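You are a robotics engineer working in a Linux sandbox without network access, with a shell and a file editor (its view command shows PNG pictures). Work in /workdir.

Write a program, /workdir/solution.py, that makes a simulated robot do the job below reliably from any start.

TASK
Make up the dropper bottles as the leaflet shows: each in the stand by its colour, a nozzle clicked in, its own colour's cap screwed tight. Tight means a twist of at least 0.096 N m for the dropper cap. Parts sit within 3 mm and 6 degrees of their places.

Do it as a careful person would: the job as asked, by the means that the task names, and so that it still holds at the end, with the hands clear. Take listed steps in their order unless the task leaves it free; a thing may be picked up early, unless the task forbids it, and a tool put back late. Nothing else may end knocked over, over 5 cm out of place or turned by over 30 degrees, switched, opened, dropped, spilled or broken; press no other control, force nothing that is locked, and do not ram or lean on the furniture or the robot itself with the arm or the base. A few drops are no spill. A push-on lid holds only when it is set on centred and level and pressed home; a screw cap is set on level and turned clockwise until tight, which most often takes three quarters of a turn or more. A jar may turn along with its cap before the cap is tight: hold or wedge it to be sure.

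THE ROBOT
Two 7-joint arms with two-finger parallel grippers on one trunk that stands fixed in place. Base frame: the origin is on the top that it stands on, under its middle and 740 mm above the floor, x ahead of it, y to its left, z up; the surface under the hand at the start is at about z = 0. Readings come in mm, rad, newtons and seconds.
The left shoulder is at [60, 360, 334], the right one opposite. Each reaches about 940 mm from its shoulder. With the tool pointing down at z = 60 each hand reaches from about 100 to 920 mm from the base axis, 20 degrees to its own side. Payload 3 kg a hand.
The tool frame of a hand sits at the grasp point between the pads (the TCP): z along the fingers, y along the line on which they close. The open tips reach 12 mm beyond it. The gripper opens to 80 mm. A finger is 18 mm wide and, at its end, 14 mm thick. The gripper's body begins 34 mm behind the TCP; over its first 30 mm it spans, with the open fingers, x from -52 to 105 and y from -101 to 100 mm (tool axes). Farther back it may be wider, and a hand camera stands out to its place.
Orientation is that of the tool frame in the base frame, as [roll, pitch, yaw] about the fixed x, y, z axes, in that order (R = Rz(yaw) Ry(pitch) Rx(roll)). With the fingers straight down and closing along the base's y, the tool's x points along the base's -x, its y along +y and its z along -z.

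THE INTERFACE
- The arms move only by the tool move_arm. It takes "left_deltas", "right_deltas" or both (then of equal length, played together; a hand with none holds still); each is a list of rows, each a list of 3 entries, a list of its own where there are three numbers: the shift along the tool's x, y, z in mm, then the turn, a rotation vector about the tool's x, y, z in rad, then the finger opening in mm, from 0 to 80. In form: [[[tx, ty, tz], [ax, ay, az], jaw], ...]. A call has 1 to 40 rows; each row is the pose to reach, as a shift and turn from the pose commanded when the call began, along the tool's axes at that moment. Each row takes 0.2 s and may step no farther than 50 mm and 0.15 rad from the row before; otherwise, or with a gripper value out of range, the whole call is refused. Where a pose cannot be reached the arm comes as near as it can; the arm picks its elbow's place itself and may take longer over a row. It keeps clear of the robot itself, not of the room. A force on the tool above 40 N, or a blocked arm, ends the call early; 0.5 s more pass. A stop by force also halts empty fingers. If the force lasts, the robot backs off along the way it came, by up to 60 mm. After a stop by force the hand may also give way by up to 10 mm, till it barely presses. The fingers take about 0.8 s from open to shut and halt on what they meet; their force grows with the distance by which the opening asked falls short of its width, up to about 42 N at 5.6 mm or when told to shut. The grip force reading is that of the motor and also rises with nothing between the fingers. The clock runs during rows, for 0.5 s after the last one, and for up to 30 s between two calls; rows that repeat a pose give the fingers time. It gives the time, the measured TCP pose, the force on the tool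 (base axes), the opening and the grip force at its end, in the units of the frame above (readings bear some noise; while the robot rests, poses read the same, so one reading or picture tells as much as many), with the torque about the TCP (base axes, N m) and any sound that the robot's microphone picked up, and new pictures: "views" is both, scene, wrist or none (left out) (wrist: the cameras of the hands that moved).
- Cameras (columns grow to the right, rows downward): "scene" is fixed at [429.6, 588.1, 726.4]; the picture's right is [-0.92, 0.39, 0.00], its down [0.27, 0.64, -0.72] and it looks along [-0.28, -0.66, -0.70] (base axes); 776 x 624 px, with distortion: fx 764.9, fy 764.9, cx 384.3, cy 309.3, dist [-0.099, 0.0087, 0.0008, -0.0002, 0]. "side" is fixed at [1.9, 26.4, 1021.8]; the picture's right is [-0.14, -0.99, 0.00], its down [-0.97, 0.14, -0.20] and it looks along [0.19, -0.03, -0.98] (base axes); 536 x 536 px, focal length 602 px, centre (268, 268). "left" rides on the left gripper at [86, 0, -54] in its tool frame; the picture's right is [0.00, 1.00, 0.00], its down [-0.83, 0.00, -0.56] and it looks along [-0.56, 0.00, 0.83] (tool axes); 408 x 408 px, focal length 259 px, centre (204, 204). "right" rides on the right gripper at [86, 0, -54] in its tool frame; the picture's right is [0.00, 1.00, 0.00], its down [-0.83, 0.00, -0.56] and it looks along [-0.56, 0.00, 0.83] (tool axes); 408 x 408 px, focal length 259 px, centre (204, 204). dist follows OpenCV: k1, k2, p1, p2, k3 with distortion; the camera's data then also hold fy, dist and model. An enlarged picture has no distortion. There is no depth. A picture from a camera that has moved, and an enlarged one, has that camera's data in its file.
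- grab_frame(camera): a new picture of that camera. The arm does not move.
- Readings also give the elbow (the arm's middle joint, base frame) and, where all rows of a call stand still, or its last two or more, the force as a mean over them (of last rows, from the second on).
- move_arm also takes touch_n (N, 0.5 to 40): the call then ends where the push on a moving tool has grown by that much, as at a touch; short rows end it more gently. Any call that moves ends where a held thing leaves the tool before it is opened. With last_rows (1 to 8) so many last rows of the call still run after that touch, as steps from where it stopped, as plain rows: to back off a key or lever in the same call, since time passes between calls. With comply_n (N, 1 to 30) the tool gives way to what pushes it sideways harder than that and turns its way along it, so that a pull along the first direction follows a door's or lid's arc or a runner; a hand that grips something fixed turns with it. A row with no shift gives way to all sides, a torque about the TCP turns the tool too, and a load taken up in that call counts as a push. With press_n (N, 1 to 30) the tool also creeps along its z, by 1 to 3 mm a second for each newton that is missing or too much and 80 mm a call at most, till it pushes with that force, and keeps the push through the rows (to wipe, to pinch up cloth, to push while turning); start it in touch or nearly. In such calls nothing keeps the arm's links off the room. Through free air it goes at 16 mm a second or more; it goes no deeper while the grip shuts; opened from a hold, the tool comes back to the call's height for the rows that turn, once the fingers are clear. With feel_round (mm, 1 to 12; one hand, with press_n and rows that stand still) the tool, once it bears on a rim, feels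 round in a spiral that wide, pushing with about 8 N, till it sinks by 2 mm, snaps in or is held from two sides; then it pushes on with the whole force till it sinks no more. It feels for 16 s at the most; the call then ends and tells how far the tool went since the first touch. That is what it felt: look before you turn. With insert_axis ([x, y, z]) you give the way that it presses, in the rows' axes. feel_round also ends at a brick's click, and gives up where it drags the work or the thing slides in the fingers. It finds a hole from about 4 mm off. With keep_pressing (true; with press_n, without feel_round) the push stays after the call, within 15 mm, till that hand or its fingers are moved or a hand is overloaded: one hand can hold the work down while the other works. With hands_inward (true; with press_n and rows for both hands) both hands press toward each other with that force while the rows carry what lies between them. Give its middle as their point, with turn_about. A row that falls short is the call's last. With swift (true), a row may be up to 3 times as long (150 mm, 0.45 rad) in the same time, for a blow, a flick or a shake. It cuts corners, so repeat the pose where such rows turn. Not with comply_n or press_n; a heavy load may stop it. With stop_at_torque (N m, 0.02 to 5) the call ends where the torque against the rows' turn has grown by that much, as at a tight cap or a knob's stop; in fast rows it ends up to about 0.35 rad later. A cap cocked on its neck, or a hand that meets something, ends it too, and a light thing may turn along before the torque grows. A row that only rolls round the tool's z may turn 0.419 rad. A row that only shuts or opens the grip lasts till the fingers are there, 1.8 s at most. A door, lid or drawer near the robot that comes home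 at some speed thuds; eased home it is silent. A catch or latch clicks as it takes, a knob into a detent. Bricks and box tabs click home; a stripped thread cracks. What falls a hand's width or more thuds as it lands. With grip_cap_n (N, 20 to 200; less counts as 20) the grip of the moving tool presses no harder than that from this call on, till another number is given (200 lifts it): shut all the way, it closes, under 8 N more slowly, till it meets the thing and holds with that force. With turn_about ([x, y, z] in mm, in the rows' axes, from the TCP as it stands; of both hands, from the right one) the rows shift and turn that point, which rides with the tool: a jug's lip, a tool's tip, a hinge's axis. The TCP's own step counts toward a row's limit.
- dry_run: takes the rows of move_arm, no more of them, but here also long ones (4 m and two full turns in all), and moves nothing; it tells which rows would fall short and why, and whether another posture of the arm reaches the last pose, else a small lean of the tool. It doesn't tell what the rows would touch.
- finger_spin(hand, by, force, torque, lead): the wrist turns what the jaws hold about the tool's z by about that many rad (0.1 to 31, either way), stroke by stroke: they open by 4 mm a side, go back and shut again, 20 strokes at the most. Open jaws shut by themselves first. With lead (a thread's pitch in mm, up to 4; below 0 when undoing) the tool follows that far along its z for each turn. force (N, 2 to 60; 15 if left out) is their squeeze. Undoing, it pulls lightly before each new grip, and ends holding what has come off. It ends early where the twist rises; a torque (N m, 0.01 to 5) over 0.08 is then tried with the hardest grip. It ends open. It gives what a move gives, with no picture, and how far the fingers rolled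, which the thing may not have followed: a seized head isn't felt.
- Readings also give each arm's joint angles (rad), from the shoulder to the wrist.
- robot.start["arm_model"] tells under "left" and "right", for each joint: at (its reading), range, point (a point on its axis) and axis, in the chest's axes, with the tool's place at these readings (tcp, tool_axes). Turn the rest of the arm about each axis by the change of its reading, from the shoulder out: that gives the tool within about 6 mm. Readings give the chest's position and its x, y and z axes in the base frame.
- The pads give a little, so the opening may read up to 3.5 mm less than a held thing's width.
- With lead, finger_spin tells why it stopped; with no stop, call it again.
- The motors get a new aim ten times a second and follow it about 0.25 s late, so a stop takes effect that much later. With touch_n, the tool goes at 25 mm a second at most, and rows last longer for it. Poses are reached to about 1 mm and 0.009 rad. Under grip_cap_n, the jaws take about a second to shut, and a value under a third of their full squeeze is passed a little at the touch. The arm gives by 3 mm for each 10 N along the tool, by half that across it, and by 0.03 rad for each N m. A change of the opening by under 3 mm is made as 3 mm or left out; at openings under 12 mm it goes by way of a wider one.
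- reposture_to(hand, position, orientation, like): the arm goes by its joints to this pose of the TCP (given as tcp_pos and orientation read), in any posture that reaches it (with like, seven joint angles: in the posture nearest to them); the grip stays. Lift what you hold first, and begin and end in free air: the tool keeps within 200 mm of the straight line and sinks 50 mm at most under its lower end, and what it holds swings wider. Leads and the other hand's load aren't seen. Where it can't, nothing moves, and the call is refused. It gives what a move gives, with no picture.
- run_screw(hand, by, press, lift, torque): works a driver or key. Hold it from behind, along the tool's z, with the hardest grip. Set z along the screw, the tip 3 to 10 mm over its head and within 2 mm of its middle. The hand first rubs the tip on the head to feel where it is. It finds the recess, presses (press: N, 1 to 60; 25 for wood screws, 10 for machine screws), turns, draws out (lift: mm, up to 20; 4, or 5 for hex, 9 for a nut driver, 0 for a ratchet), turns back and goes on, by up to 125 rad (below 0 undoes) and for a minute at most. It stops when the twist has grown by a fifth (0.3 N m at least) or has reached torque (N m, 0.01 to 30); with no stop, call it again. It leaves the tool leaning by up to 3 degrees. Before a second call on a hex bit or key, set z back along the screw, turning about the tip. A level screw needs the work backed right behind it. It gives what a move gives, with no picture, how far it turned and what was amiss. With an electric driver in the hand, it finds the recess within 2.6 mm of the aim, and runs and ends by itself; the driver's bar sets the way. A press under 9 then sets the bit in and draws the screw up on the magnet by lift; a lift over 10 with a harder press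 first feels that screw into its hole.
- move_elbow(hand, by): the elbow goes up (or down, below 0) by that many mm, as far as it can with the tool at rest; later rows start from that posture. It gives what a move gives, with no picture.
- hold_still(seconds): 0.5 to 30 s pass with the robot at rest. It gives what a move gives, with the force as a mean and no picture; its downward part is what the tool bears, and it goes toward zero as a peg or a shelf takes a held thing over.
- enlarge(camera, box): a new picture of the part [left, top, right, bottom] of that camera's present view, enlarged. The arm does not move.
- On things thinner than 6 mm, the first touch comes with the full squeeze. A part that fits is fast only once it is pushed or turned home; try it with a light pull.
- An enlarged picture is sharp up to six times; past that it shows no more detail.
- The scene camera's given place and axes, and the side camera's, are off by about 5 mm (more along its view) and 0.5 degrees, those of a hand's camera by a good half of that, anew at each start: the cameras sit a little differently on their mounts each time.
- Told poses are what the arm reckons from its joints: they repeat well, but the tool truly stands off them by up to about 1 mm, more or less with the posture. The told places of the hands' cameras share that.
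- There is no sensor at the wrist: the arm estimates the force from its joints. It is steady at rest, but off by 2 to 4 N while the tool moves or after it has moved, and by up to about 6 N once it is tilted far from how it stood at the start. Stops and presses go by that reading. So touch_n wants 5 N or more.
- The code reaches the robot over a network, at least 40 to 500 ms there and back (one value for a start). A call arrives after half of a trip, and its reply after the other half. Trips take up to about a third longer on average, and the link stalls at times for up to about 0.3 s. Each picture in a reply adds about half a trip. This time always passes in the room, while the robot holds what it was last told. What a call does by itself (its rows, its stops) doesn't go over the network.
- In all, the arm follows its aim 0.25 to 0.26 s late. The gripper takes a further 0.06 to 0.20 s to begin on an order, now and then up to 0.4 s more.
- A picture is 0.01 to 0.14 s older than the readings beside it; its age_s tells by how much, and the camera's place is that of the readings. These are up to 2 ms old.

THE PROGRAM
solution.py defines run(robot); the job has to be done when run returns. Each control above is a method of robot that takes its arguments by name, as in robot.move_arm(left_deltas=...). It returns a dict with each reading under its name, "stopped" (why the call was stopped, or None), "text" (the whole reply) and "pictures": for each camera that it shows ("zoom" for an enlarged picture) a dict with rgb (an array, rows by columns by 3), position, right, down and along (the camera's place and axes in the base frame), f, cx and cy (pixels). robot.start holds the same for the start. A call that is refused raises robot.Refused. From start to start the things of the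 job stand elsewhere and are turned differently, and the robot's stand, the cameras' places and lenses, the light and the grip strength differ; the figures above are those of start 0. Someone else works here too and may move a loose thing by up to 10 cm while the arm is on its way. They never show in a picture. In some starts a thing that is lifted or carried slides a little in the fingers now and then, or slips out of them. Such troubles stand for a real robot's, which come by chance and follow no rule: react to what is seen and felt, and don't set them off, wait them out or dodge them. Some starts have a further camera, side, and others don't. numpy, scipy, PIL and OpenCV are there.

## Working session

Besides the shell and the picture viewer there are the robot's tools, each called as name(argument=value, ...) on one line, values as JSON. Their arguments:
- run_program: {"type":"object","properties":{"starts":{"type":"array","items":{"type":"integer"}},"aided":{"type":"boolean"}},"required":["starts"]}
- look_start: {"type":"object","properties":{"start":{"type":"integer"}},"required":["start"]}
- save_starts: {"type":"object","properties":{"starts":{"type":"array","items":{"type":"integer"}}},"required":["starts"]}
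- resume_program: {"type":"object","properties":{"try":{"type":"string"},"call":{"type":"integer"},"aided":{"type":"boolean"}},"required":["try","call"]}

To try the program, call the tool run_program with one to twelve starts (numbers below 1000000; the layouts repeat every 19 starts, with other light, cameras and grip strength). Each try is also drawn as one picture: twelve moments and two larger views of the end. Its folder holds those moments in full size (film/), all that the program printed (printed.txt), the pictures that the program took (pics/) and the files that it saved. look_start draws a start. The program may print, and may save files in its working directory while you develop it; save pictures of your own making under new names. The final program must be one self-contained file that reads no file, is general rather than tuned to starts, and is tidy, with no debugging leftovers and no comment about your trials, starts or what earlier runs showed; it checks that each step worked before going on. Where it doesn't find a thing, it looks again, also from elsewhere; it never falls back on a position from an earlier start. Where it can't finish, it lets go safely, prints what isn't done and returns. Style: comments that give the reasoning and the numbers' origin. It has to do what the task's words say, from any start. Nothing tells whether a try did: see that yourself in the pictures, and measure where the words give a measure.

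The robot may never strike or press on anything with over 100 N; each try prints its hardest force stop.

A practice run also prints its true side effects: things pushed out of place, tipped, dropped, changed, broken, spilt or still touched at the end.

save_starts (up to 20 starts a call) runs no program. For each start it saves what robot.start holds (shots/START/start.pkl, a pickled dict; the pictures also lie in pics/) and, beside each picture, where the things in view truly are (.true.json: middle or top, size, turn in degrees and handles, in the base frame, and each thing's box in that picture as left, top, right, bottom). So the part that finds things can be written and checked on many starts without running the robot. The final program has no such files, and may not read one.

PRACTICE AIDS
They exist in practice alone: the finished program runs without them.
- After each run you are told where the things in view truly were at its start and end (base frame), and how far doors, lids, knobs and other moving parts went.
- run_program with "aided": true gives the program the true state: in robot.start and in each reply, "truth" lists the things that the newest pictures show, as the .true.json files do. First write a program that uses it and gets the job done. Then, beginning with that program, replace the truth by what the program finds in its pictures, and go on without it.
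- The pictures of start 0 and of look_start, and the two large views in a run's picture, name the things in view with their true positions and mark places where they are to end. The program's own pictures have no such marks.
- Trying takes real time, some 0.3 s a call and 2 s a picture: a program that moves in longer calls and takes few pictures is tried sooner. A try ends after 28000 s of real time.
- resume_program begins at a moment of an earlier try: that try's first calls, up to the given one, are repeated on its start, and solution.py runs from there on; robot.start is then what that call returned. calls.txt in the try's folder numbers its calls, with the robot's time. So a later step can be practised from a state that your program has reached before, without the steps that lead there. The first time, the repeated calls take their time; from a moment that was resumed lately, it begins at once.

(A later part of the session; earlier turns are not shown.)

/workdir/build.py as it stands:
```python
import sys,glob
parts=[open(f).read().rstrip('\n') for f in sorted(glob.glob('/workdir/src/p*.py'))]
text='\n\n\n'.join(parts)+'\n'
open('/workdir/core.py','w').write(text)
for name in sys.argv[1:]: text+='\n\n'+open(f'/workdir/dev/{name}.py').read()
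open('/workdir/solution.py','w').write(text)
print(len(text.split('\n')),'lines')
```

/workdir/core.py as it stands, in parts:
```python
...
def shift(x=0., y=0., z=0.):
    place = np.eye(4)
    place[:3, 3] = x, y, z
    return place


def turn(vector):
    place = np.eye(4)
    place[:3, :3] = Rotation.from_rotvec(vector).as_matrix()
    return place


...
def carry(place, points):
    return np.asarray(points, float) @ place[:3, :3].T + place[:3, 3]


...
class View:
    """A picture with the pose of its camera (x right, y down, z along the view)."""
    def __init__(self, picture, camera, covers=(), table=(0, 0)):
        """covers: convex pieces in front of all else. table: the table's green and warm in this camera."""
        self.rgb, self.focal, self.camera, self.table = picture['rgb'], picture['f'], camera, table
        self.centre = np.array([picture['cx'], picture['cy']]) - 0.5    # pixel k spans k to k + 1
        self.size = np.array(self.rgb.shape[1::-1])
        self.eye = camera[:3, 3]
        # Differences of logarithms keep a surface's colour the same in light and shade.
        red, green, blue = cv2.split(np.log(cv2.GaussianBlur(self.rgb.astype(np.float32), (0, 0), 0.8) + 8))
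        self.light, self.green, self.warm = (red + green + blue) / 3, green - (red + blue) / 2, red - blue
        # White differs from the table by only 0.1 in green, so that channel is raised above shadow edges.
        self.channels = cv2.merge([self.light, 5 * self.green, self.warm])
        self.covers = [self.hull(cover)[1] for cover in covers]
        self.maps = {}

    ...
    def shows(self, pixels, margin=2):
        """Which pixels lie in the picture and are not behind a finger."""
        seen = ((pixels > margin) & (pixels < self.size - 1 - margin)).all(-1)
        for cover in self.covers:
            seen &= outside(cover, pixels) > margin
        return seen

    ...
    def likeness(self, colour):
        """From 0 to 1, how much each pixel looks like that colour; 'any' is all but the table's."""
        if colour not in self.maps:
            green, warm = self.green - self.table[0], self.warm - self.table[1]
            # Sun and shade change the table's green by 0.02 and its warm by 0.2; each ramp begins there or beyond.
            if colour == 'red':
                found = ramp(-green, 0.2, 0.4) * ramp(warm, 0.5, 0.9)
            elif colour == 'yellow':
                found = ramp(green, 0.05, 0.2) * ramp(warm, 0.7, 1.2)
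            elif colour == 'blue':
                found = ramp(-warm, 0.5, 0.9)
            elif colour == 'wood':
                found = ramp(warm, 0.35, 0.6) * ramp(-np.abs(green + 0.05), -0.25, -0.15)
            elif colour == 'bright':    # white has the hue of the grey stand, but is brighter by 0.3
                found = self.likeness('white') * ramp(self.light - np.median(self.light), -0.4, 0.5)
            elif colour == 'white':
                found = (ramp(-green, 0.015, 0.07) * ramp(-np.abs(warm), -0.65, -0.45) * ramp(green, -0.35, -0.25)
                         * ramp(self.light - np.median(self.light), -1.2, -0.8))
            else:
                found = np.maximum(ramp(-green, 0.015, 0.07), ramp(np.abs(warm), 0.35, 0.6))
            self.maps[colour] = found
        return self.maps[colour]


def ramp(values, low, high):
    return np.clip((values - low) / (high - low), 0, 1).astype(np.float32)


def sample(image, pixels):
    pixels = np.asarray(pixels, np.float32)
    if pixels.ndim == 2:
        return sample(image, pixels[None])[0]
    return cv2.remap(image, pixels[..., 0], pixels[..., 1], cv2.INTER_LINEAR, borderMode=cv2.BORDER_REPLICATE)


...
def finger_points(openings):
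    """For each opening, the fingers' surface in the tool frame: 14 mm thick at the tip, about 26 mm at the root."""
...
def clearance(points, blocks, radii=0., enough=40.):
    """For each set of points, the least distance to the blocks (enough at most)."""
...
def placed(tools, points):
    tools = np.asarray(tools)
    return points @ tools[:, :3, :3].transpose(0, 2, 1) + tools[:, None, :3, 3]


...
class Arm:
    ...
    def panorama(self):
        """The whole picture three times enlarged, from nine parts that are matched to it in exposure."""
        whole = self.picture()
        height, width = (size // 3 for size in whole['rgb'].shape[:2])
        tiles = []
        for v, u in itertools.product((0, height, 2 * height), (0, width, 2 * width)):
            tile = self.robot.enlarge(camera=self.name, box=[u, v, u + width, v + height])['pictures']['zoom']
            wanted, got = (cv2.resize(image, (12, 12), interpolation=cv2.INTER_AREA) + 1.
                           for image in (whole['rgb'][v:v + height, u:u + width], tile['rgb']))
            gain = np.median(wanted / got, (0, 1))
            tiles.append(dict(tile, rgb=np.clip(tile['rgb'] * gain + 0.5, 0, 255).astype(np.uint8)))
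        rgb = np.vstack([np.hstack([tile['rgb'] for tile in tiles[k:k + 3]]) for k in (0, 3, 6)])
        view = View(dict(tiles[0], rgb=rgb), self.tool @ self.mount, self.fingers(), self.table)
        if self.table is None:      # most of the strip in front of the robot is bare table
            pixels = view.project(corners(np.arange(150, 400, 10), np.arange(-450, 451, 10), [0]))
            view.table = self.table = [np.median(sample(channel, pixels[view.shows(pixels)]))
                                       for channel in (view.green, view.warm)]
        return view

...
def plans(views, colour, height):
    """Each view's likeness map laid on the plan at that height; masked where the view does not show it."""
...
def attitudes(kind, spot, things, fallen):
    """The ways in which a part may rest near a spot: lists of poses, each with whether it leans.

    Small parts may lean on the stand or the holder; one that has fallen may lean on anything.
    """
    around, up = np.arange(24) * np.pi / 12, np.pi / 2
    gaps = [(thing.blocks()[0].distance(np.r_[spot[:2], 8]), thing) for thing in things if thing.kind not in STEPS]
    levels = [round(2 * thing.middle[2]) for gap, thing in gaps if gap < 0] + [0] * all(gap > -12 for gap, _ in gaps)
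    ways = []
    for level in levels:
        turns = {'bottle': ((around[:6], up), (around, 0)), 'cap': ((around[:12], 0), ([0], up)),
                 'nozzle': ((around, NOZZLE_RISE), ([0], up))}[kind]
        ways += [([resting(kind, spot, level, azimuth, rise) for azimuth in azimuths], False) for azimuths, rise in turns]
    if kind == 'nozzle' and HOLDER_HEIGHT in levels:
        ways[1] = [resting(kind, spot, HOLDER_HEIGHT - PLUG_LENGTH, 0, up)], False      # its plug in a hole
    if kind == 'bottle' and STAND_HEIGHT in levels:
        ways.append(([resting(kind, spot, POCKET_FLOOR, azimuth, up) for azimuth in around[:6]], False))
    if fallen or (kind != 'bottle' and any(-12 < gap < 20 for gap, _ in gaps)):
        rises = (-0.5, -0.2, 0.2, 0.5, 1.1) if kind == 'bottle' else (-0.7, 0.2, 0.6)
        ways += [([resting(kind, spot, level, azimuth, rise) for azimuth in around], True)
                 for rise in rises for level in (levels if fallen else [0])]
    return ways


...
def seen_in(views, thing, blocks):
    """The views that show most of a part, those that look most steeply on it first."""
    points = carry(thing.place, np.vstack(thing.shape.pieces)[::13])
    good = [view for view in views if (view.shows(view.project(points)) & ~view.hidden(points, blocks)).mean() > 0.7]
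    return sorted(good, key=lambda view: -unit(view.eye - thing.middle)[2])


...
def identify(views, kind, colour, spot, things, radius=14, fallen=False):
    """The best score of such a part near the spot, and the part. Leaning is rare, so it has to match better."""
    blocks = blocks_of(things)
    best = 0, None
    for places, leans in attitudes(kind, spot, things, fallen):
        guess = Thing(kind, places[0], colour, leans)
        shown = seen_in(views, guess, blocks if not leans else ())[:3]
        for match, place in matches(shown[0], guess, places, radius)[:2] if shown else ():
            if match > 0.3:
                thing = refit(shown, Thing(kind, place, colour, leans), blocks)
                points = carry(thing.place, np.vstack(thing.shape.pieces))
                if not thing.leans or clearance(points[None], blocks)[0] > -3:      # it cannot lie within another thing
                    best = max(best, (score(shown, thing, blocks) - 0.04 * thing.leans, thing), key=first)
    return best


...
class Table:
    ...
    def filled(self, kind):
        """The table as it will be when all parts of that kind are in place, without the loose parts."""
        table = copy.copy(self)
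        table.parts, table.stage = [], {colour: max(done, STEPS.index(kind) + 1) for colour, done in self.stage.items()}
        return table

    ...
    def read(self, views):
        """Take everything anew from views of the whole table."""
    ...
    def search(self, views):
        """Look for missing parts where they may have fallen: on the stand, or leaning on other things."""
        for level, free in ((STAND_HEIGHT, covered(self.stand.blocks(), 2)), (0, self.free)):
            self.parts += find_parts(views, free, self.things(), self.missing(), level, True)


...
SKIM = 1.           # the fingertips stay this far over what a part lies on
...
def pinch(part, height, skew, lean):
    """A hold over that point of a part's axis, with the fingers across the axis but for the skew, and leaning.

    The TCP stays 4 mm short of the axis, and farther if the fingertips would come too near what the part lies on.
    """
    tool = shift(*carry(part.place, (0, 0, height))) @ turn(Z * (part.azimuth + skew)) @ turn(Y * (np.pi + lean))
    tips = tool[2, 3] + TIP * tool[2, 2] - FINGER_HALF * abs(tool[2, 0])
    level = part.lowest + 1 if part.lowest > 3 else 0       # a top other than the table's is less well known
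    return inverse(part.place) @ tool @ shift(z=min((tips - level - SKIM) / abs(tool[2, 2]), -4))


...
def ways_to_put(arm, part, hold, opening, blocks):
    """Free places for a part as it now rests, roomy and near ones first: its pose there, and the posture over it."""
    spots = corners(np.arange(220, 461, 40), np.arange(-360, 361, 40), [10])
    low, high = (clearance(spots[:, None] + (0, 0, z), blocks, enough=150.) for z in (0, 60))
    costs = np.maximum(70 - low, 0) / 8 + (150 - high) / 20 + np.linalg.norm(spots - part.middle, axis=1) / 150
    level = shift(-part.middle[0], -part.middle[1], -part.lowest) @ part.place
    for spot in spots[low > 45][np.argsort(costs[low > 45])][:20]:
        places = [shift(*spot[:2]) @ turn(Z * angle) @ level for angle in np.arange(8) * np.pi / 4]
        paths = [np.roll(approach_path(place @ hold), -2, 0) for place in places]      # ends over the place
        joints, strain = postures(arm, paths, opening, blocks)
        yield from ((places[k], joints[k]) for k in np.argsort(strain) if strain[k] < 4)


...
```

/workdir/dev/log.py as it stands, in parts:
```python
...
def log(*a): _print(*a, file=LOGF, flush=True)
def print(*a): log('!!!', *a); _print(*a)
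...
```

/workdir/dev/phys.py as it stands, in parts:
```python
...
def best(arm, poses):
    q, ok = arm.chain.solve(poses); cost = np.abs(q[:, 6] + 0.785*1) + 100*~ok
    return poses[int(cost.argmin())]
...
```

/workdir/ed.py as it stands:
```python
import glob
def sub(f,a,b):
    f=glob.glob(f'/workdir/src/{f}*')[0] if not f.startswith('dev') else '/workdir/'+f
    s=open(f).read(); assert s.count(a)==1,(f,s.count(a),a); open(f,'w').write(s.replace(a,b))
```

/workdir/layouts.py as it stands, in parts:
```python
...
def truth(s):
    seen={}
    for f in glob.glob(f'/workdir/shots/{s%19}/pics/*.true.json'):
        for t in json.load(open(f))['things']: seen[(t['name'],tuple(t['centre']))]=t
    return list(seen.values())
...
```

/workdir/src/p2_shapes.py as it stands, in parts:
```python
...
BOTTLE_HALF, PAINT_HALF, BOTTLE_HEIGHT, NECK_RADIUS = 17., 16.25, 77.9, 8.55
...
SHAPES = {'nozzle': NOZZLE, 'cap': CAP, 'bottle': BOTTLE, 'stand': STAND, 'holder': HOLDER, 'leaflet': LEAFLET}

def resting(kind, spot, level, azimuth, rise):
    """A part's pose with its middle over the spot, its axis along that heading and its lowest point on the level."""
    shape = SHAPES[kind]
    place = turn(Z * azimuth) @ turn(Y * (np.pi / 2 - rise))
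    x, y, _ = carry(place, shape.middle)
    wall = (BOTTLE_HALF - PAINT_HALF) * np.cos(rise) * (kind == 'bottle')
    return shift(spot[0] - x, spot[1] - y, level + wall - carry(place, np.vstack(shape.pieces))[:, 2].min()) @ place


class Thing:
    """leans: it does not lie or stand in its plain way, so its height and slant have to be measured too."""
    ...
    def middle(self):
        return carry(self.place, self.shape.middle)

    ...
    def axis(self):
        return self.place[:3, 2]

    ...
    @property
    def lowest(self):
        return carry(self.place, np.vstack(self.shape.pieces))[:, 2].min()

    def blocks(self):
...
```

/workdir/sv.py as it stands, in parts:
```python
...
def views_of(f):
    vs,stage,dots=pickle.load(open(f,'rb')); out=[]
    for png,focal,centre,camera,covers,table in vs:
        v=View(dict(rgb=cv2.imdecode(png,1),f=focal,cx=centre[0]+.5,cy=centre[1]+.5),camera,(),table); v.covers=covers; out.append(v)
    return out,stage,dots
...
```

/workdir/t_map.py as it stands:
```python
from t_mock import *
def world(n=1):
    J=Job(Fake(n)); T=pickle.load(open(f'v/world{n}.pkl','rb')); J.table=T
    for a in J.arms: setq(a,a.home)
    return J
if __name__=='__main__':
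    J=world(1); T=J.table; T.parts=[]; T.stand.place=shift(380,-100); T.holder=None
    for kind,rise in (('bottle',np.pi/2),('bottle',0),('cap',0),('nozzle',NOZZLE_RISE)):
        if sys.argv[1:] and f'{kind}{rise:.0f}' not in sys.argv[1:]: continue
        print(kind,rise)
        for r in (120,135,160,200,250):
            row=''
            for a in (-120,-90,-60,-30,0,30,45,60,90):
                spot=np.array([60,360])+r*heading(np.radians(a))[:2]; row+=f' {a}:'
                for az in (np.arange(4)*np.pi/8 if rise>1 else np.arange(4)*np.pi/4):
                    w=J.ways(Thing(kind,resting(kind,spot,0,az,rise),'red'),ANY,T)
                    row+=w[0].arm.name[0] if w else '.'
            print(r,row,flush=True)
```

```bash
cd /workdir && sed -n 131p runs/038_start24/log.txt | cut -c100-600; sed -n 660,700p runs/038_start24/log.txt | cut -c1-190; echo; sed -n 392,414p runs/038_start29/log.txt | grep -v hold_still | cut -c1-200;  sed -n 420,470p runs/038_start29/log.txt | grep -v -e hold_still -e reposture| cut -c1-170 | tail -22; echo; sed -n 292,313p runs/038_start27/log.txt | cut -c1-170;  sed -n 20,33p runs/038_start27/log.txt | cut -c1-170
```

```text
  ["right hand out of reach, approached as far as the arm can: row 2 (row 2: the arm would meet the robot's body; short by 10.0 mm and 0.0 rad)"]
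      1324.3 r move_arm 4 {'stop_at_torque': 0.3, 'press_n': 8} p=[322.5, 99.3, 110.3] F=[-1.1, -1.5, 7.8] Mz=-0.14 w=24.8  
      1325.8 r move_arm 1 {'grip_cap_n': 32.0} p=[322.2, 99.6, 110.3] F=[-0.3, -0.9, 7.6] Mz=0.01 w=24.8  
      1335.8 r move_arm 40 {'stop_at_torque': 0.3, 'press_n': 16} p=[321.9, 99.9, 109.6] F=[-1.0, -1.5, 16.4] Mz=-0.01 w=24.8  
      1340.0 r move_arm 15 {'stop_at_torque': 0.3, 'press_n': 16} p=[322.2, 99.8, 109.4] F=[-2.5, -2.1, 16.3] Mz=0.0 w=24.8  
      1341.6 r move_arm 4 {'stop_at_torque': 0.3, 'press_n': 16} p=[322.2, 99.9, 109.4] F=[-2.2, -2.4, 16.5] Mz=-0.02 w=24.8  
      1342.5 r move_arm 1  p=[322.0, 99.6, 109.5] F=[-0.4, 1.1, 4.1] Mz=-0.09 w=24.8  
   twist span=4.6 free=3.3 turned=4.57 w=24.8 -> False
      1344.1 r move_arm 1 {'grip_cap_n': 200} p=[321.8, 99.7, 109.5] F=[-0.5, 1.6, -0.3] Mz=-0.06 w=35.7  
   look_at_cap cap #86 match=0.91 fits=3 d=[ 0.39 -0.4   0.41] w=[ 0. -0.  0.] at=[322.33  99.28  89.91]
      1349.7 r move_arm 15  p=[321.6, 98.8, 107.1] F=[-1.0, 1.2, -1.3] Mz=-0.01 w=35.7  
      1350.7 r move_arm 1 {'touch_n': 10.0} p=[322.6, 99.3, 110.3] F=[-0.8, 0.3, -1.1] Mz=-0.08 w=35.7  
      1352.9 r move_arm 1  p=[322.6, 99.2, 110.2] F=[-0.3, 0.6, -1.1] Mz=-0.08 w=35.7  
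      1355.9 r move_arm 1 {'grip_cap_n': 20.0} p=[322.7, 99.3, 110.0] F=[-0.3, 0.7, -0.8] Mz=-0.13 w=25.5  
   close right cap w=25.5 
      1358.8 r move_arm 1 {'grip_cap_n': 32.0} p=[322.7, 99.1, 110.1] F=[-0.5, 0.9, -0.9] Mz=-0.07 w=25.2  
      1367.7 r move_arm 40 {'stop_at_torque': 0.3, 'press_n': 16} p=[323.4, 100.4, 109.4] F=[-0.8, 0.0, 0.6] Mz=0.03 w=25.2  ['stopped in row 23 (right hand): the torque grew by the amount a
      1371.4 r move_arm 40 {'stop_at_torque': 0.3, 'press_n': 16} p=[323.7, 101.0, 109.3] F=[-1.6, -0.6, 1.7] Mz=0.16 w=25.2  ['stopped in row 10 (right hand): the torque grew by the amount 
      1374.9 r move_arm 40 {'stop_at_torque': 0.3, 'press_n': 16} p=[326.0, 100.8, 109.3] F=[-1.2, 0.3, 0.5] Mz=-0.01 w=24.8  ['stopped in row 11 (right hand): the torque grew by the amount 
      1376.9 r move_arm 40 {'stop_at_torque': 0.3, 'press_n': 16} p=[326.5, 101.3, 109.2] F=[-1.0, 0.8, 0.6] Mz=0.06 w=24.8  ['stopped in row 6 (right hand): the torque grew by the amount as
   twist span=4.6 free=-2.2 turned=0.88 w=24.8 -> True
      1378.1 r move_arm 1 {'grip_cap_n': 200} p=[326.5, 101.3, 109.1] F=[-0.5, 1.7, -0.9] Mz=0.04 w=35.7  
   look_at_cap cap #87 match=0.78 fits=9 d=[-5.07 -3.05  0.13] w=[0.02 0.   0.  ] at=[321.75  98.22  89.24]
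PEEL t=1379 real=2099 right
      1384.3 r move_arm 18  p=[326.3, 101.1, 109.3] F=[0.6, 1.1, -1.7] Mz=0.0 w=35.7  
      1385.8 r move_arm 4  p=[326.7, 102.3, 109.6] F=[0.3, -0.4, -1.0] Mz=-0.07 w=35.7  
      1387.6 r move_arm 4  p=[327.1, 101.7, 109.1] F=[-0.7, 0.9, -1.4] Mz=-0.01 w=35.7  
      1388.5 r move_arm 1 {'grip_cap_n': 200} p=[327.1, 101.8, 109.1] F=[-0.7, 0.7, -1.2] Mz=-0.03 w=35.7  
   look_at_cap cap #88 match=0.71 fits=9 d=[-5.36 -3.26  0.45] w=[0.02 0.   0.  ] at=[322.    98.46  89.56]
PEEL t=1390 real=2105 right
      1394.7 r move_arm 18  p=[326.7, 101.7, 109.0] F=[-0.1, 1.7, -0.8] Mz=0.06 w=35.7  
      1396.6 r move_arm 4  p=[326.9, 101.5, 109.2] F=[0.4, 1.0, -0.7] Mz=0.04 w=35.7  
      1398.2 r move_arm 4  p=[326.4, 101.5, 108.9] F=[1.0, 1.5, -0.3] Mz=0.08 w=35.7  
      1399.2 r move_arm 1 {'grip_cap_n': 200} p=[326.5, 101.6, 109.0] F=[0.8, 1.6, -0.7] Mz=0.1 w=35.7  
   look_at_cap cap #89 match=0.71 fits=9 d=[-4.76 -3.07  0.49] w=[0.02 0.01 0.  ] at=[322.03  98.48  89.49]
PEEL t=1400 real=2111 right
      1405.4 r move_arm 18  p=[326.6, 101.4, 109.4] F=[0.3, 0.9, -0.6] Mz=0.07 w=35.7  
      1407.0 r move_arm 4  p=[326.2, 101.9, 109.1] F=[-0.3, -1.0, -0.4] Mz=-0.04 w=35.7  
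      1408.7 r move_arm 4  p=[326.7, 101.6, 108.7] F=[-0.4, 1.5, -0.2] Mz=-0.02 w=35.7  
      1409.7 r move_arm 1 {'grip_cap_n': 200} p=[326.6, 101.6, 108.6] F=[-0.2, 1.5, -0.2] Mz=0.0 w=35.7  
   look_at_cap cap #90 match=0.63 fits=9 d=[-4.74 -3.36  0.86] w=[0.01 0.01 0.  ] at=[322.1   98.26  89.46]
PEEL t=1411 real=2117 right

      574.5 l move_arm 1  p=[365.9, 23.7, 106.1] F=[-0.5, 0.0, -0.2] Mz=0.2 w=10.9  ['stops so far: 1, the hardest at 40 N']
      576.9 l move_arm 1  p=[366.1, 23.5, 104.4] F=[0.4, -0.6, 2.4] Mz=0.27 w=10.9  ['stops so far: 1, the hardest at 40 N']
      579.4 l move_arm 1  p=[366.2, 23.6, 103.4] F=[-0.7, -0.2, 5.3] Mz=0.31 w=10.9  ['stops so far: 1, the hardest at 40 N']
      582.4 l move_arm 1  p=[366.1, 23.3, 103.1] F=[-1.8, 1.3, 9.1] Mz=0.29 w=10.9  ['stops so far: 1, the hardest at 40 N']
      585.1 l move_arm 1  p=[366.5, 22.9, 102.7] F=[-2.8, 2.0, 14.0] Mz=0.31 w=10.9  ['stops so far: 1, the hardest at 40 N']
      587.6 l move_arm 1  p=[366.3, 22.9, 102.4] F=[-1.4, 1.1, 15.5] Mz=0.27 w=10.9  ['stops so far: 1, the hardest at 40 N']
      590.1 l move_arm 1  p=[366.3, 22.2, 101.0] F=[-1.8, 2.1, 17.3] Mz=0.27 w=10.9  ['stops so far: 1, the hardest at 40 N']
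      592.7 l move_arm 1  p=[366.8, 21.9, 100.5] F=[-3.0, 3.3, 21.2] Mz=0.23 w=10.9  ['stops so far: 1, the hardest at 40 N']
      595.3 l move_arm 1  p=[366.6, 22.1, 99.9] F=[-2.5, 2.7, 22.5] Mz=0.26 w=10.9  ['stops so far: 1, the hardest at 40 N']
      598.1 l move_arm 1  p=[367.1, 22.1, 97.1] F=[-2.8, 2.3, 21.6] Mz=0.31 w=10.9  ['heard: snap', 'stops so far: 1, the hardest at 40 N']
      600.5 l move_arm 1  p=[366.8, 22.6, 97.2] F=[-0.9, -2.2, 7.0] Mz=0.32 w=10.9  ['stops so far: 1, the hardest at 40 N']
   -> True
      622.9 l move_arm 1 {'grip_cap_n': 200} p=[350.0, 80.0, 399.7] F=[0.5, -1.4, 0.2] Mz=0.0 w=79.5  ['stops so far: 1, the hardest at 40 N']
      634.4 r move_arm 1 {'grip_cap_n': 200} p=[350.1, -360.0, 400.0] F=[-0.9, -1.8, 0.5] Mz=-0.09 w=79.9  ['stops so far: 1, the hardest at 40 N']
      643.8 r move_arm 1 {'grip_cap_n': 200} p=[350.0, -79.9, 399.8] F=[0.1, -1.5, 0.2] Mz=-0.04 w=79.9  ['stops so far: 1, the hardest at 40 N']
   table ('red', 'yellow', 'blue') [357.4   25.55] ['nozzle [ 373. -265.    6.] ', 'red cap [ 246. -280.   13.] ', 'blue cap [ 207. -138.   13.] ', 'yellow cap [ 374. -32
RESUME t=653 real=1382 ('yellow',)
      660.7 r move_arm 1 {'grip_cap_n': 200} p=[340.0, -400.2, 500.0] F=[-0.3, -0.6, 0.1] Mz=0.0 w=25.7  ['stops so far: 1, the hardest at 40 N']
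   look_at_seat nozzle #44 match=0.51 fits=5 d=[ 1.19 -1.57  0.89] w=[ 0.  0. -0.] at=[367.24  21.49  82.69]
      669.2 r move_arm 2 {'touch_n': 10.0} p=[366.7, 22.3, 97.7] F=[0.3, -1.2, 1.3] Mz=0.2 w=25.7  ['stops so far: 1, the hardest at 40 N']
      671.8 r move_arm 1  p=[367.7, 21.2, 96.6] F=[1.5, -0.1, 0.2] Mz=0.17 w=25.7  ['stops so far: 1, the hardest at 40 N']
      674.2 r move_arm 1  p=[367.6, 21.1, 98.0] F=[1.4, -0.6, -0.1] Mz=0.07 w=25.7  ['stops so far: 1, the hardest at 40 N']
      676.6 r move_arm 1  p=[366.9, 22.0, 97.7] F=[0.5, 0.2, -0.4] Mz=0.11 w=25.7  ['stops so far: 1, the hardest at 40 N']
      679.8 r move_arm 1 {'grip_cap_n': 20.0} p=[367.1, 22.0, 97.5] F=[0.7, -1.0, 1.1] Mz=0.05 w=11.2  ['stops so far: 1, the hardest at 40 N']
   close right nozzle w=11.2 
PRESS t=682 real=1402 right
      682.7 r move_arm 1  p=[367.3, 22.2, 97.5] F=[0.2, -1.8, 5.3] Mz=0.06 w=11.2  ['stops so far: 1, the hardest at 40 N']
      685.4 r move_arm 1  p=[367.9, 22.2, 97.3] F=[0.4, -0.5, 8.2] Mz=0.05 w=11.2  ['stops so far: 1, the hardest at 40 N']
      687.9 r move_arm 1  p=[367.9, 22.5, 97.1] F=[-1.3, -2.4, 13.4] Mz=0.11 w=10.9  ['stops so far: 1, the hardest at 40 N']
      690.2 r move_arm 1  p=[368.0, 23.2, 97.0] F=[-1.4, -2.7, 15.9] Mz=0.07 w=10.9  ['stops so far: 1, the hardest at 40 N']
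      692.6 r move_arm 1  p=[368.1, 23.6, 96.3] F=[-2.0, -2.8, 19.2] Mz=0.03 w=10.9  ['stops so far: 1, the hardest at 40 N']
      695.1 r move_arm 1  p=[368.3, 23.9, 96.1] F=[-2.7, -3.2, 23.0] Mz=0.07 w=10.9  ['stops so far: 1, the hardest at 40 N']
      697.5 r move_arm 1  p=[368.0, 23.4, 96.2] F=[1.0, -0.3, 7.0] Mz=0.05 w=10.9  ['stops so far: 1, the hardest at 40 N']
   -> True

   measure_held nozzle #45 match=0.94 fits=1 d=[-1.63 -0.1   1.66] w=[ 0.01 -0.01  0.  ] at=[316.84  84.04 115.35]
      665.1 r move_arm 2 {'touch_n': 10.0} p=[318.5, 78.3, 110.9] F=[-1.7, 0.1, 2.4] Mz=0.07 w=11.2  
      667.5 r move_arm 1  p=[318.9, 79.0, 110.8] F=[-1.4, -0.5, 1.3] Mz=0.1 w=11.2  
      669.9 r move_arm 1  p=[318.8, 79.0, 110.9] F=[-1.2, -0.3, 1.4] Mz=0.1 w=11.2  
      672.4 r move_arm 1  p=[318.8, 79.0, 110.9] F=[-1.3, -0.4, 1.4] Mz=0.11 w=11.2  
      674.7 r move_arm 1  p=[318.8, 79.2, 112.1] F=[-0.8, -0.6, 0.4] Mz=0.09 w=11.2  
CHECK_HOLD t=675 real=1385 right
   measure_held nozzle #46 match=0.96 fits=1 d=[-0.62 -0.05  0.47] w=[-0.    0.04  0.  ] at=[318.1   80.94  95.05]
PRESS t=676 real=1388 right
      677.8 r move_arm 1  p=[317.7, 79.2, 109.9] F=[-0.8, -1.1, 0.0] Mz=0.03 w=11.2  
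      680.3 r move_arm 1  p=[317.8, 79.4, 107.7] F=[-0.2, -0.8, 0.8] Mz=0.07 w=11.2  
      682.6 r move_arm 1  p=[318.2, 78.7, 105.4] F=[-0.8, -0.5, 0.8] Mz=0.08 w=11.2  
      685.5 r move_arm 1  p=[318.0, 79.0, 104.2] F=[-1.6, 0.0, 1.6] Mz=0.05 w=11.2  
      687.9 r move_arm 1  p=[318.1, 79.1, 104.2] F=[-1.6, -1.4, 5.8] Mz=0.1 w=11.2  
      690.4 r move_arm 1  p=[318.3, 79.2, 104.1] F=[-2.0, -0.7, 10.1] Mz=0.09 w=11.2  
      692.7 r move_arm 1  p=[318.3, 79.9, 103.5] F=[-3.1, -0.3, 12.8] Mz=0.02 w=11.2  
      695.1 r move_arm 1  p=[318.4, 80.1, 103.2] F=[-2.5, 0.0, 14.7] Mz=0.07 w=11.2  
      697.6 r move_arm 1  p=[318.6, 81.0, 102.9] F=[-2.5, -1.9, 19.9] Mz=0.07 w=11.2  
      699.9 r move_arm 1  p=[318.9, 81.2, 102.7] F=[-2.0, -0.6, 22.2] Mz=0.05 w=11.2  
      702.3 r move_arm 1  p=[319.4, 81.6, 102.8] F=[-2.7, -2.6, 29.4] Mz=0.07 w=11.2  
      704.6 r move_arm 1  p=[318.6, 80.1, 102.8] F=[-1.1, 0.7, 11.3] Mz=0.1 w=11.2  
   -> False
      47.0 r reposture_to   p=[339.5, -400.7, 500.4] F=[-0.3, 0.8, 1.2] Mz=0.13 w=79.6  
   table ('red', 'yellow', 'blue') [310.77  86.45] ['yellow bottle [408. 270.  38.] ', 'blue bottle [274. 264.  38.] ', 'nozzle [281. -77.  26.] ', 'nozzle [ 285. -229.  
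TAKE t=47 real=806 nozzle at [355.59 -53.68   6.  ] axis [-0.15  0.95 -0.27] leans=False left move open=43 cost=3.6
      49.7 l reposture_to   p=[356.8, -54.2, 102.7] F=[0.6, 0.0, 1.5] Mz=0.09 w=79.9  
      51.5 l move_arm 1 {'grip_cap_n': 200} p=[356.8, -54.1, 102.9] F=[0.6, -0.1, 1.5] Mz=0.1 w=42.8  
   measure_fixtures holder #1 match=0.63 fits=1 d=[-3.   -1.26  0.  ] w=[0.   0.   0.01] at=[278.48 -78.47   0.  ]
      54.4 l move_arm 1 {'touch_n': 10.0} p=[356.7, -54.2, 102.9] F=[0.7, 0.3, 1.0] Mz=0.05 w=42.8  
   measure_resting nozzle #2 match=1.00 fits=1 d=[-0.38  0.54  0.17] w=[ 0.    0.   -0.01] at=[356.51 -62.21   8.7 ]
      59.8 l move_arm 3 {'touch_n': 10.0} p=[355.3, -54.0, 57.9] F=[0.7, -0.6, 1.6] Mz=0.19 w=42.8  
   measure_resting nozzle #3 match=0.99 fits=1 d=[ 0.02  0.13 -0.03] w=[0. 0. 0.] at=[356.53 -62.08   8.67]
      64.3 l move_arm 2 {'touch_n': 10.0} p=[355.8, -53.7, 28.8] F=[0.7, -0.4, 1.3] Mz=0.24 w=42.8  
   measure_resting nozzle #4 match=0.98 fits=1 d=[0.1  0.17 0.2 ] w=[-0. -0. -0.] at=[356.62 -61.92   8.87]
      67.2 l move_arm 1 {'touch_n': 10.0} p=[356.4, -52.9, 22.9] F=[1.0, -0.5, 1.2] Mz=0.21 w=42.8  
      70.2 l move_arm 1 {'touch_n': 10.0} p=[356.4, -53.7, 13.0] F=[0.7, 0.1, 1.3] Mz=0.24 w=42.8  
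```

```bash
cd /workdir && cat > /tmp/st.py <<'E'
import glob,re,numpy as np
np.set_printoptions(precision=1,suppress=True,linewidth=200)
D={}
for f in sorted(glob.glob('runs/03[78]_*/log.txt')):
    L=open(f).read().split('\n')
    for i,l in enumerate(L):
        if l.startswith('CHECK_HOLD') and 'look_at_seat' in L[i-1]+L[i-2] or l.startswith('CHECK_HOLD') and 'measure_seat' in L[i-1]+L[i-2]:
            m=[x for x in L[i+1:i+3] if 'measure_held' in x]
            if not m: continue
            d=np.array(re.search(r'd=\[(.*?)\]',m[0]).group(1).split(),float); w=np.array(re.search(r'w=\[(.*?)\]',m[0]).group(1).split(),float)
            D.setdefault(m[0].split()[1],[]).append((d[0],d[2],w[1]*100))
for k,v in D.items():
    v=np.array(v); print(k,len(v)); print(v.T)
E
python /tmp/st.py; grep -n -m1 -B6 'hardest at 40' runs/038_start29/log.txt | cut -c1-330; grep -c 'heard: snap' runs/03[78]*/log.txt | tr '\n' ' '; grep -c '^   -> False' runs/03[78]*/log.txt | tr '\n' ' '
```

```text
bottle 16
[[-1.1  0.4 -1.4 -0.1 -0.6 -1.4  0.6 -1.4 -1.8 -0.8 -2.  -2.2 -2.1 -1.9 -0.9 -1.3]
 [ 0.6  4.2  1.6  1.3  1.4  1.8  0.5  1.3  1.5  5.6  1.6  2.   1.8  1.6  1.4  1.7]
 [ 1.  -1.   2.  -0.  -0.   2.  -3.   0.   2.   2.   2.   3.   3.   1.   2.   2. ]]
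nozzle 14
[[-1.  -1.2 -1.2 -1.  -0.1  0.7 -1.8 -1.6  0.2 -1.6 -0.1 -0.8 -0.3 -0.8]
 [ 1.4  0.5  1.3  1.2  0.3  0.8  1.5  1.7 -0.6  1.   0.2  1.1  0.4  1.1]
 [ 1.  -2.  -1.  -0.   2.  -0.  -1.  -1.  11.  -0.   2.  -1.  -1.  -1. ]]
cap 12
[[ 0.3  0.6 -0.5  0.3  1.2  0.7  0.2 -0.4  0.2  0.9  1.1  1.8]
 [-0.6 -0.8  0.5 -0.1 -1.1 -0.  -0.5  0.5  0.1 -0.3 -1.6 -1.2]
 [-2.  -3.   3.  -1.  -1.   0.  -2.  -0.  -2.  -3.  -4.  -5. ]]
36-      83.4 l move_arm 3  p=[439.3, -166.6, 52.9] F=[-0.3, -0.3, -0.9] Mz=0.0 w=15.2  
37-PUT_DOWN t=85 real=824 left
38-      86.3 l reposture_to   p=[439.9, -166.6, 129.8] F=[-1.2, -0.3, -0.2] Mz=0.01 w=15.2  
39-      89.5 l reposture_to   p=[423.7, 240.5, 130.0] F=[-0.1, -0.1, -0.2] Mz=0.07 w=15.2 DQ=0.08 
40-      91.0 l reposture_to   p=[423.8, 240.0, 53.0] F=[0.2, -0.4, 0.8] Mz=0.19 w=15.2  
41-LOWER t=91 real=831 left
42:      94.2 l move_arm 11 {'touch_n': 8} p=[423.7, 240.5, 12.7] F=[0.0, 0.7, 0.5] Mz=0.11 w=15.2  ['stops so far: 1, the hardest at 40 N', 'stopped in row 11 (left hand): the force on the tool passed its limit at 40 N (the readings are from after the stop); the commanded pose is now the measured one']
runs/037_start12/log.txt:3 runs/037_start13/log.txt:3 runs/037_start14/log.txt:2 runs/037_start15/log.txt:0 runs/037_start16/log.txt:0 runs/037_start17/log.txt:3 runs/038_start19/log.txt:0 runs/038_start22/log.txt:0 runs/038_start23/log.txt:3 runs/038_start24/log.txt:3 runs/038_start26/log.txt:0 runs/038_start27/log.txt:3 runs/038_start29/log.txt:3 runs/038_start30/log.txt:0 runs/038_start33/log.txt:0 runs/038_start34/log.txt:0 runs/038_start35/log.txt:0 runs/038_start37/log.txt:0 runs/037_start12/log.txt:0 runs/037_start13/log.txt:0 runs/037_start14/log.txt:2 runs/037_start15/log.txt:0 runs/037_start16/log.txt:0 runs/037_start17/log.txt:0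 runs/038_start19/log.txt:0 runs/038_start22/log.txt:0 runs/038_start23/log.txt:0 runs/038_start24/log.txt:0 runs/038_start26/log.txt:0 runs/038_start27/log.txt:1 runs/038_start29/log.txt:0 runs/038_start30/log.txt:0 runs/038_start33/log.txt:0 runs/038_start34/log.txt:0 runs/038_start35/log.txt:0 runs/038_start37/log.txt:0 
```

```bash
cd /workdir && cp -r src src_bak_038 && cat > /tmp/e.py <<'E'
from ed import sub
sub('p2', '''def resting(kind, spot, level, azimuth, rise):
    """A part's pose with its middle over the spot, its axis along that heading and its lowest point on the level."""
    shape = SHAPES[kind]
    place = turn(Z * azimuth) @ turn(Y * (np.pi / 2 - rise))
    x, y, _ = carry(place, shape.middle)
    wall = (BOTTLE_HALF - PAINT_HALF) * np.cos(rise) * (kind == 'bottle')
    return shift(spot[0] - x, spot[1] - y, level + wall - carry(place, np.vstack(shape.pieces))[:, 2].min()) @ place
''', '''def resting(kind, spot, level, azimuth, rise):
    """A part's pose with its middle over the spot, its axis along that heading and its lowest point on the level."""
    part = Thing(kind, turn(Z * azimuth) @ turn(Y * (np.pi / 2 - rise)))
    return shift(*spot[:2] - part.middle[:2], level - part.lowest) @ part.place
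''')
sub('p2', '''    def lowest(self):
        return carry(self.place, np.vstack(self.shape.pieces))[:, 2].min()
''', '''    def points(self):
        return carry(self.place, np.vstack(self.shape.pieces))

    @property
    def lowest(self):
        wall = (BOTTLE_HALF - PAINT_HALF) * np.hypot(*self.axis[:2]) * (self.kind == 'bottle')
        return self.points[:, 2].min() - wall
''')
sub('p6', "    level = part.lowest + 1 if part.lowest > 3 else 0       # a top other than the table's is less well known",
          "    level = max(part.lowest, 0) + (part.lowest > 3)         # a top other than the table's is less well known")
sub('p6', '''    level = shift(-part.middle[0], -part.middle[1], -part.lowest) @ part.place
''', '''    level = shift(-part.middle[0], -part.middle[1], -part.lowest) @ part.place
    level = shift(z=max(SKIM - placed([level @ hold], finger_points(opening))[..., 2].min(), 0)) @ level
''')
sub('p5', "    points = carry(thing.place, np.vstack(thing.shape.pieces)[::13])\n", "    points = thing.points[::13]\n")
sub('p5', '''    if fallen or (kind != 'bottle' and any(-12 < gap < 20 for gap, _ in gaps)):''',
          '''    if fallen or any(-12 < gap < SHAPES[kind].radius for gap, _ in gaps):''')
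sub('p5', '''        guess = Thing(kind, places[0], colour, leans)
''', '''        if leans and best[0] > 0.8:
            break
        guess = Thing(kind, places[0], colour, leans)
''')
sub('p5', '''                points = carry(thing.place, np.vstack(thing.shape.pieces))
                if not thing.leans or clearance(points[None], blocks)[0] > -3:      # it cannot lie within another thing
''', '''                upright = thing.axis[2] > 0.99      # only so can it be within another thing: in a hole or a pocket
                if upright or clearance(thing.points[None], blocks)[0] > -3:
''')
# memory
sub('p3', '''        self.light, self.green, self.warm = (red + green + blue) / 3, green - (red + blue) / 2, red - blue
        # White differs from the table by only 0.1 in green, so that channel is raised above shadow edges.
        self.channels = cv2.merge([self.light, 5 * self.green, self.warm])
''', '''        # Light, green and warm. White differs from the table by only 0.1 in green, so that is raised above shadows.
        self.channels = cv2.merge([(red + green + blue) / 3, 5 * (green - (red + blue) / 2), red - blue])
''')
sub('p3', '''            green, warm = self.green - self.table[0], self.warm - self.table[1]
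''', '''            light, green, warm = cv2.split(self.channels)
            light, green, warm = light - np.median(light), (green - self.table[0]) / 5, warm - self.table[1]
''')
sub('p3', "ramp(self.light - np.median(self.light), -0.4, 0.5)", "ramp(light, -0.4, 0.5)")
sub('p3', '''                found = (ramp(-green, 0.015, 0.07) * ramp(-np.abs(warm), -0.65, -0.45) * ramp(green, -0.35, -0.25)
                         * ramp(self.light - np.median(self.light), -1.2, -0.8))
''', '''                found = (ramp(-green, 0.015, 0.07) * ramp(-np.abs(warm), -0.65, -0.45) * ramp(green, -0.35, -0.25)
                         * ramp(light, -1.2, -0.8))
''')
sub('p3', '''            self.maps[colour] = found
        return self.maps[colour]
''', '''            self.maps[colour] = cv2.convertScaleAbs(found, alpha=255)      # as bytes, to spare memory
        return self.maps[colour] * np.float32(1 / 255)
''')
sub('p4', '''            view.table = self.table = [np.median(sample(channel, pixels[view.shows(pixels)]))
                                       for channel in (view.green, view.warm)]
''', '''            view.table = self.table = np.median(sample(view.channels, pixels[view.shows(pixels)]), 0)[1:]
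''')
E
PYTHONPATH=.:$PYTHONPATH python /tmp/e.py; cat sv.py; grep -n "\.green\|\.warm\|\.light" src/*.py dev/*.py t_mock.py t_map.py; cat t_mock.py | head -80
```

```text
import pickle,glob,numpy as np,cv2,time
from core import *
from layouts import truth
np.set_printoptions(precision=2,suppress=True,linewidth=170)
def load(s):
    f=sorted(glob.glob(f'/workdir/runs/*_start{s}/survey.pkl'))[-1]
    vs=[View(p,c,cov) for _,p,c,cov in pickle.load(open(f,'rb'))]
    for v in vs:
        px=v.project(corners(np.arange(150,400,10),np.arange(-450,451,10),[0])); px=px[v.shows(px)]
        v.table=[np.median(sample(c,px)) for c in (v.green,v.warm)]
    return vs
def tr(s,name): return [t for t in truth(s) if name in t['name']]
def views_of(f):
    vs,stage,dots=pickle.load(open(f,'rb')); out=[]
    for png,focal,centre,camera,covers,table in vs:
        v=View(dict(rgb=cv2.imdecode(png,1),f=focal,cx=centre[0]+.5,cy=centre[1]+.5),camera,(),table); v.covers=covers; out.append(v)
    return out,stage,dots
def crops(vs,p,r,f=lambda v:v.rgb[...,::-1],size=200):
    ims=[]
    for v in vs:
        c=v.project(np.array(p,float)); h=r*v.scale(np.array(p,float)); M=np.array([[size/2/h,0,0],[0,size/2/h,0]]); M[:,2]=size/2-c*size/2/h
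        im=f(v)
        if im.ndim==2: im=cv2.merge([(np.clip(im,0,1)*255).astype(np.uint8)]*3)
        ims.append(cv2.warpAffine(np.ascontiguousarray(im),M,(size,size)))
    return np.hstack(ims)
dev/phys.py:6:def tableof(v): return [np.median(c) for c in (v.light, v.green, v.warm)]
dev/phys.py:64:                p = v.project(carry(N, ring(5, s*CAP_HALF))); log('end', s, sample(v.light, p).mean())
dev/phys.py:66:            if sample(vs[0].light, vs[0].project(carry(N, ring(5, CAP_HALF)))).mean() < sample(vs[1].light, vs[1].project(carry(N, ring(5, -CAP_HALF)))).mean(): N = N @ turn(X*np.pi)
from sv import *
import sys,core,traceback
class Fake:
    class Refused(Exception): pass
    def __init__(s,n):
        R=pickle.load(open(sorted(glob.glob(f'/workdir/runs/*_start{n}/readings.pkl'))[-1],'rb')); s.start=dict(R,pictures=None)
def setq(a,q):
    T=a.chain.forward(q[None])[0][0]; R=a.readings; n=a.name
    R[n+'_joint angles']=q.tolist(); R[n+'_tcp_pos']=T[:3,3].tolist(); R[n+'_orientation']=Rotation.from_matrix(T[:3,:3]).as_euler('xyz').tolist()
LOG=[]
def follow(a,poses,**k):
    for p in poses[::3]+[poses[-1]] if isinstance(poses,list) else list(poses[::3])+[poses[-1]]:
        q,ok=a.chain.solve([p],a.joints)
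        if not ok[0]: LOG.append('SHORT')
        setq(a,q[0])
Arm.follow=follow; Arm.repose=lambda a,q:(LOG.append(">"),setq(a,q[-1])); Arm.rest=lambda a:None; Arm.settle=lambda a,g,**k:a.move(g)
def grip(a,o,f=200): a.jaw=o; a.readings[a.name+'_grip_width']=o
Arm.grip=grip; Arm.look=lambda *a:None
Job.close=lambda s,a,p,w:a.grip(w or 15); Job.measure_fixtures=lambda *a:None
def mr(s,p,v,r=8):
    if r>8 and abs(p.axis[2])<.9: p.place=p.laid_flat().place
Job.measure_resting=mr
Job.measure_held=lambda s,h,v:h.held.place; Job.measure_seat=lambda s,a,k,c:s.table.seat(k,c); Job.look_at_seat=lambda s,a,k,c,seat,*r:seat
Job.lower=lambda s,a,g:(a.move(g),0)[1]; Job.press=lambda s,a:True
def screw(s,a,c,seat): LOG.append(f'roll{sum(free_roll(a,s.table.blocks(c)+s.idle(a))):.1f}'); return seat
Job.screw=screw
_take=Job.take
def take(s,p,w): LOG.append(f'\n   {p}{p.middle[:2].round()} {w.arm.name[0]}:{w.grasp.use}/{w.grasp.width:.0f}/{w.cost:.1f}'); _take(s,p,w)
Job.take=take
_pd=Job.put_down
def pd(s,a,*r): _pd(s,a,*r); LOG.append(f'PUT{s.table.parts[-1].middle[:2].round()}')
Job.put_down=pd
_m=core.meeting
def m(g,t,n,b):
    r=_m(g,t,n,b); LOG.append(f'meet{g.chain.forward(r[0][None])[0][0][:3,3].round()}'); return r
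core.meeting=m
def sim(n,T):
    J=Job(Fake(n)); J.table=T; LOG.clear(); t0=time.time()
    for a in J.arms: setq(a,a.home)
    J.survey=lambda:None
    try: J.work(); J.clear(); res='ok'
    except Trouble as e: res=f'TROUBLE {e}'
    return res,time.time()-t0
if __name__=='__main__':
    for n in map(int,sys.argv[2:]):
        res,t=sim(n,pickle.load(open(f'v/world{n}.pkl','rb')))
        text=' '.join(LOG).replace('> ','>')
        print('==',n,res,round(t),text if sys.argv[1]=='v' else ''.join('\n'+l for l in text.split('\n') if 'PUT' in l or 'SHORT' in l or (res!='ok' and text.endswith(l))))
```

```bash
cd /workdir && python - <<'E'
s=open('sv.py').read()
s=s.replace("        v=View(dict(rgb=cv2.imdecode(png,1)","        if isinstance(table,list): table=(5*table[0],table[1])\n        v=View(dict(rgb=cv2.imdecode(png,1)")
s=s.replace("v.table=[np.median(sample(c,px)) for c in (v.green,v.warm)]","v.table=np.median(sample(v.channels,px),0)[1:]")
open('sv.py','w').write(s)
E
python build.py log; cat layouts.py; cat > /tmp/x.py <<'E'
from sv import *
for t in truth(18): print({k:(np.round(v,0).tolist() if k in('centre','size') else v) for k,v in t.items() if k in('name','centre','size','yaw')})
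ims=[]
for s in (37,22,23,30):
    vs,stage,dots=views_of(f'runs/038_start{s}/survey1.pkl')
    b=plans(vs,'blue',155); 
    a=plans(vs,'any',0).min(0).filled(1)
    ims.append(np.hstack([a,b.min(0).filled(0.3),b.mean(0).filled(.3)]))
cv2.imwrite('/tmp/m.png',(np.vstack(ims)*255).astype(np.uint8))
E
PYTHONPATH=.:$PYTHONPATH python /tmp/x.py
```

```text
2110 lines
import pickle,json,numpy as np,cv2,glob
def truth(s):
    seen={}
    for f in glob.glob(f'/workdir/shots/{s%19}/pics/*.true.json'):
        for t in json.load(open(f))['things']: seen[(t['name'],tuple(t['centre']))]=t
    return list(seen.values())
if __name__=='__main__':
    ims=[]
    for s in range(19):
        im=np.full((300,480,3),255,np.uint8); P=lambda x,y:(int(240-y*.36),int(285-x*.38))
        for y,r in ((0,55),(360,90),(-360,90)): cv2.circle(im,P(60*(y!=0),y),int(r*.37),(180,180,180),-1)
        for t in truth(s):
            c=np.array(t['centre'][:2]); a=np.radians(t['yaw']); sx,sy=t['size'][:2]
            if t['tilt']>45: sx,sy=t['size'][0],t['size'][2]
            R=np.array([[np.cos(a),-np.sin(a)],[np.sin(a),np.cos(a)]])
            pts=np.array([P(*(c+R@np.array([i*sx/2,j*sy/2]))) for i,j in((1,1),(1,-1),(-1,-1),(-1,1))])
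            col={'dropper cap':(0,0,255),'dropper nozzle':(255,0,255),'paint bottle':(0,150,0),'nozzle holder':(0,140,255),'bottle stand':(255,0,0)}.get(t['name'],(0,0,0))
            cv2.polylines(im,[pts],True,col,1,cv2.LINE_AA)
        cv2.putText(im,str(s),(5,20),0,.7,(0,0,0),2); cv2.rectangle(im,(0,0),(479,299),(0,0,0)); ims.append(im)
    ims.append(ims[0]*0)
    cv2.imwrite('v/layouts.png',np.vstack([np.hstack(ims[k:k+4]) for k in range(0,20,4)]))
{'name': 'bottle stand', 'centre': [265.0, -68.0, 13.0], 'size': [210.0, 86.0, 26.0], 'yaw': -6.0}
{'name': 'paint bottle', 'centre': [247.0, 227.0, 39.0], 'size': [34.0, 34.0, 78.0], 'yaw': 86.0}
{'name': 'paint bottle', 'centre': [364.0, 83.0, 39.0], 'size': [34.0, 34.0, 78.0], 'yaw': 97.0}
{'name': 'paint bottle', 'centre': [301.0, 47.0, 39.0], 'size': [34.0, 34.0, 78.0], 'yaw': 131.0}
{'name': 'dropper nozzle', 'centre': [263.0, -170.0, 6.0], 'size': [17.0, 17.0, 33.0], 'yaw': -78.0}
{'name': 'dropper cap', 'centre': [430.0, -331.0, 13.0], 'size': [26.0, 26.0, 43.0], 'yaw': -121.0}
{'name': 'dropper nozzle', 'centre': [342.0, -179.0, 6.0], 'size': [17.0, 17.0, 33.0], 'yaw': 1.0}
{'name': 'dropper cap', 'centre': [180.0, -171.0, 13.0], 'size': [26.0, 26.0, 43.0], 'yaw': -164.0}
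{'name': 'dropper nozzle', 'centre': [404.0, -33.0, 6.0], 'size': [17.0, 17.0, 33.0], 'yaw': 146.0}
{'name': 'dropper cap', 'centre': [353.0, -327.0, 13.0], 'size': [26.0, 26.0, 43.0], 'yaw': -44.0}
{'name': 'paint pot', 'centre': [630.0, -520.0, 44.0], 'size': [68.0, 68.0, 88.0], 'yaw': -93.0}
{'name': 'dropper leaflet', 'centre': [606.0, -122.0, 133.0], 'size': [420.0, 193.0, 265.0], 'yaw': -87.0}
{'name': 'nozzle holder', 'centre': [330.0, -225.0, 8.0], 'size': [50.0, 135.0, 16.0], 'yaw': -90.0}
{'name': 'box lid', 'centre': [595.0, 410.0, 147.0], 'size': [320.0, 220.0, 24.0], 'yaw': -90.0}
{'name': 'paint pot', 'centre': [580.0, -610.0, 44.0], 'size': [68.0, 68.0, 88.0], 'yaw': -66.0}
{'name': 'storage box', 'centre': [595.0, 410.0, 76.0], 'size': [311.0, 211.0, 152.0], 'yaw': -90.0}
```

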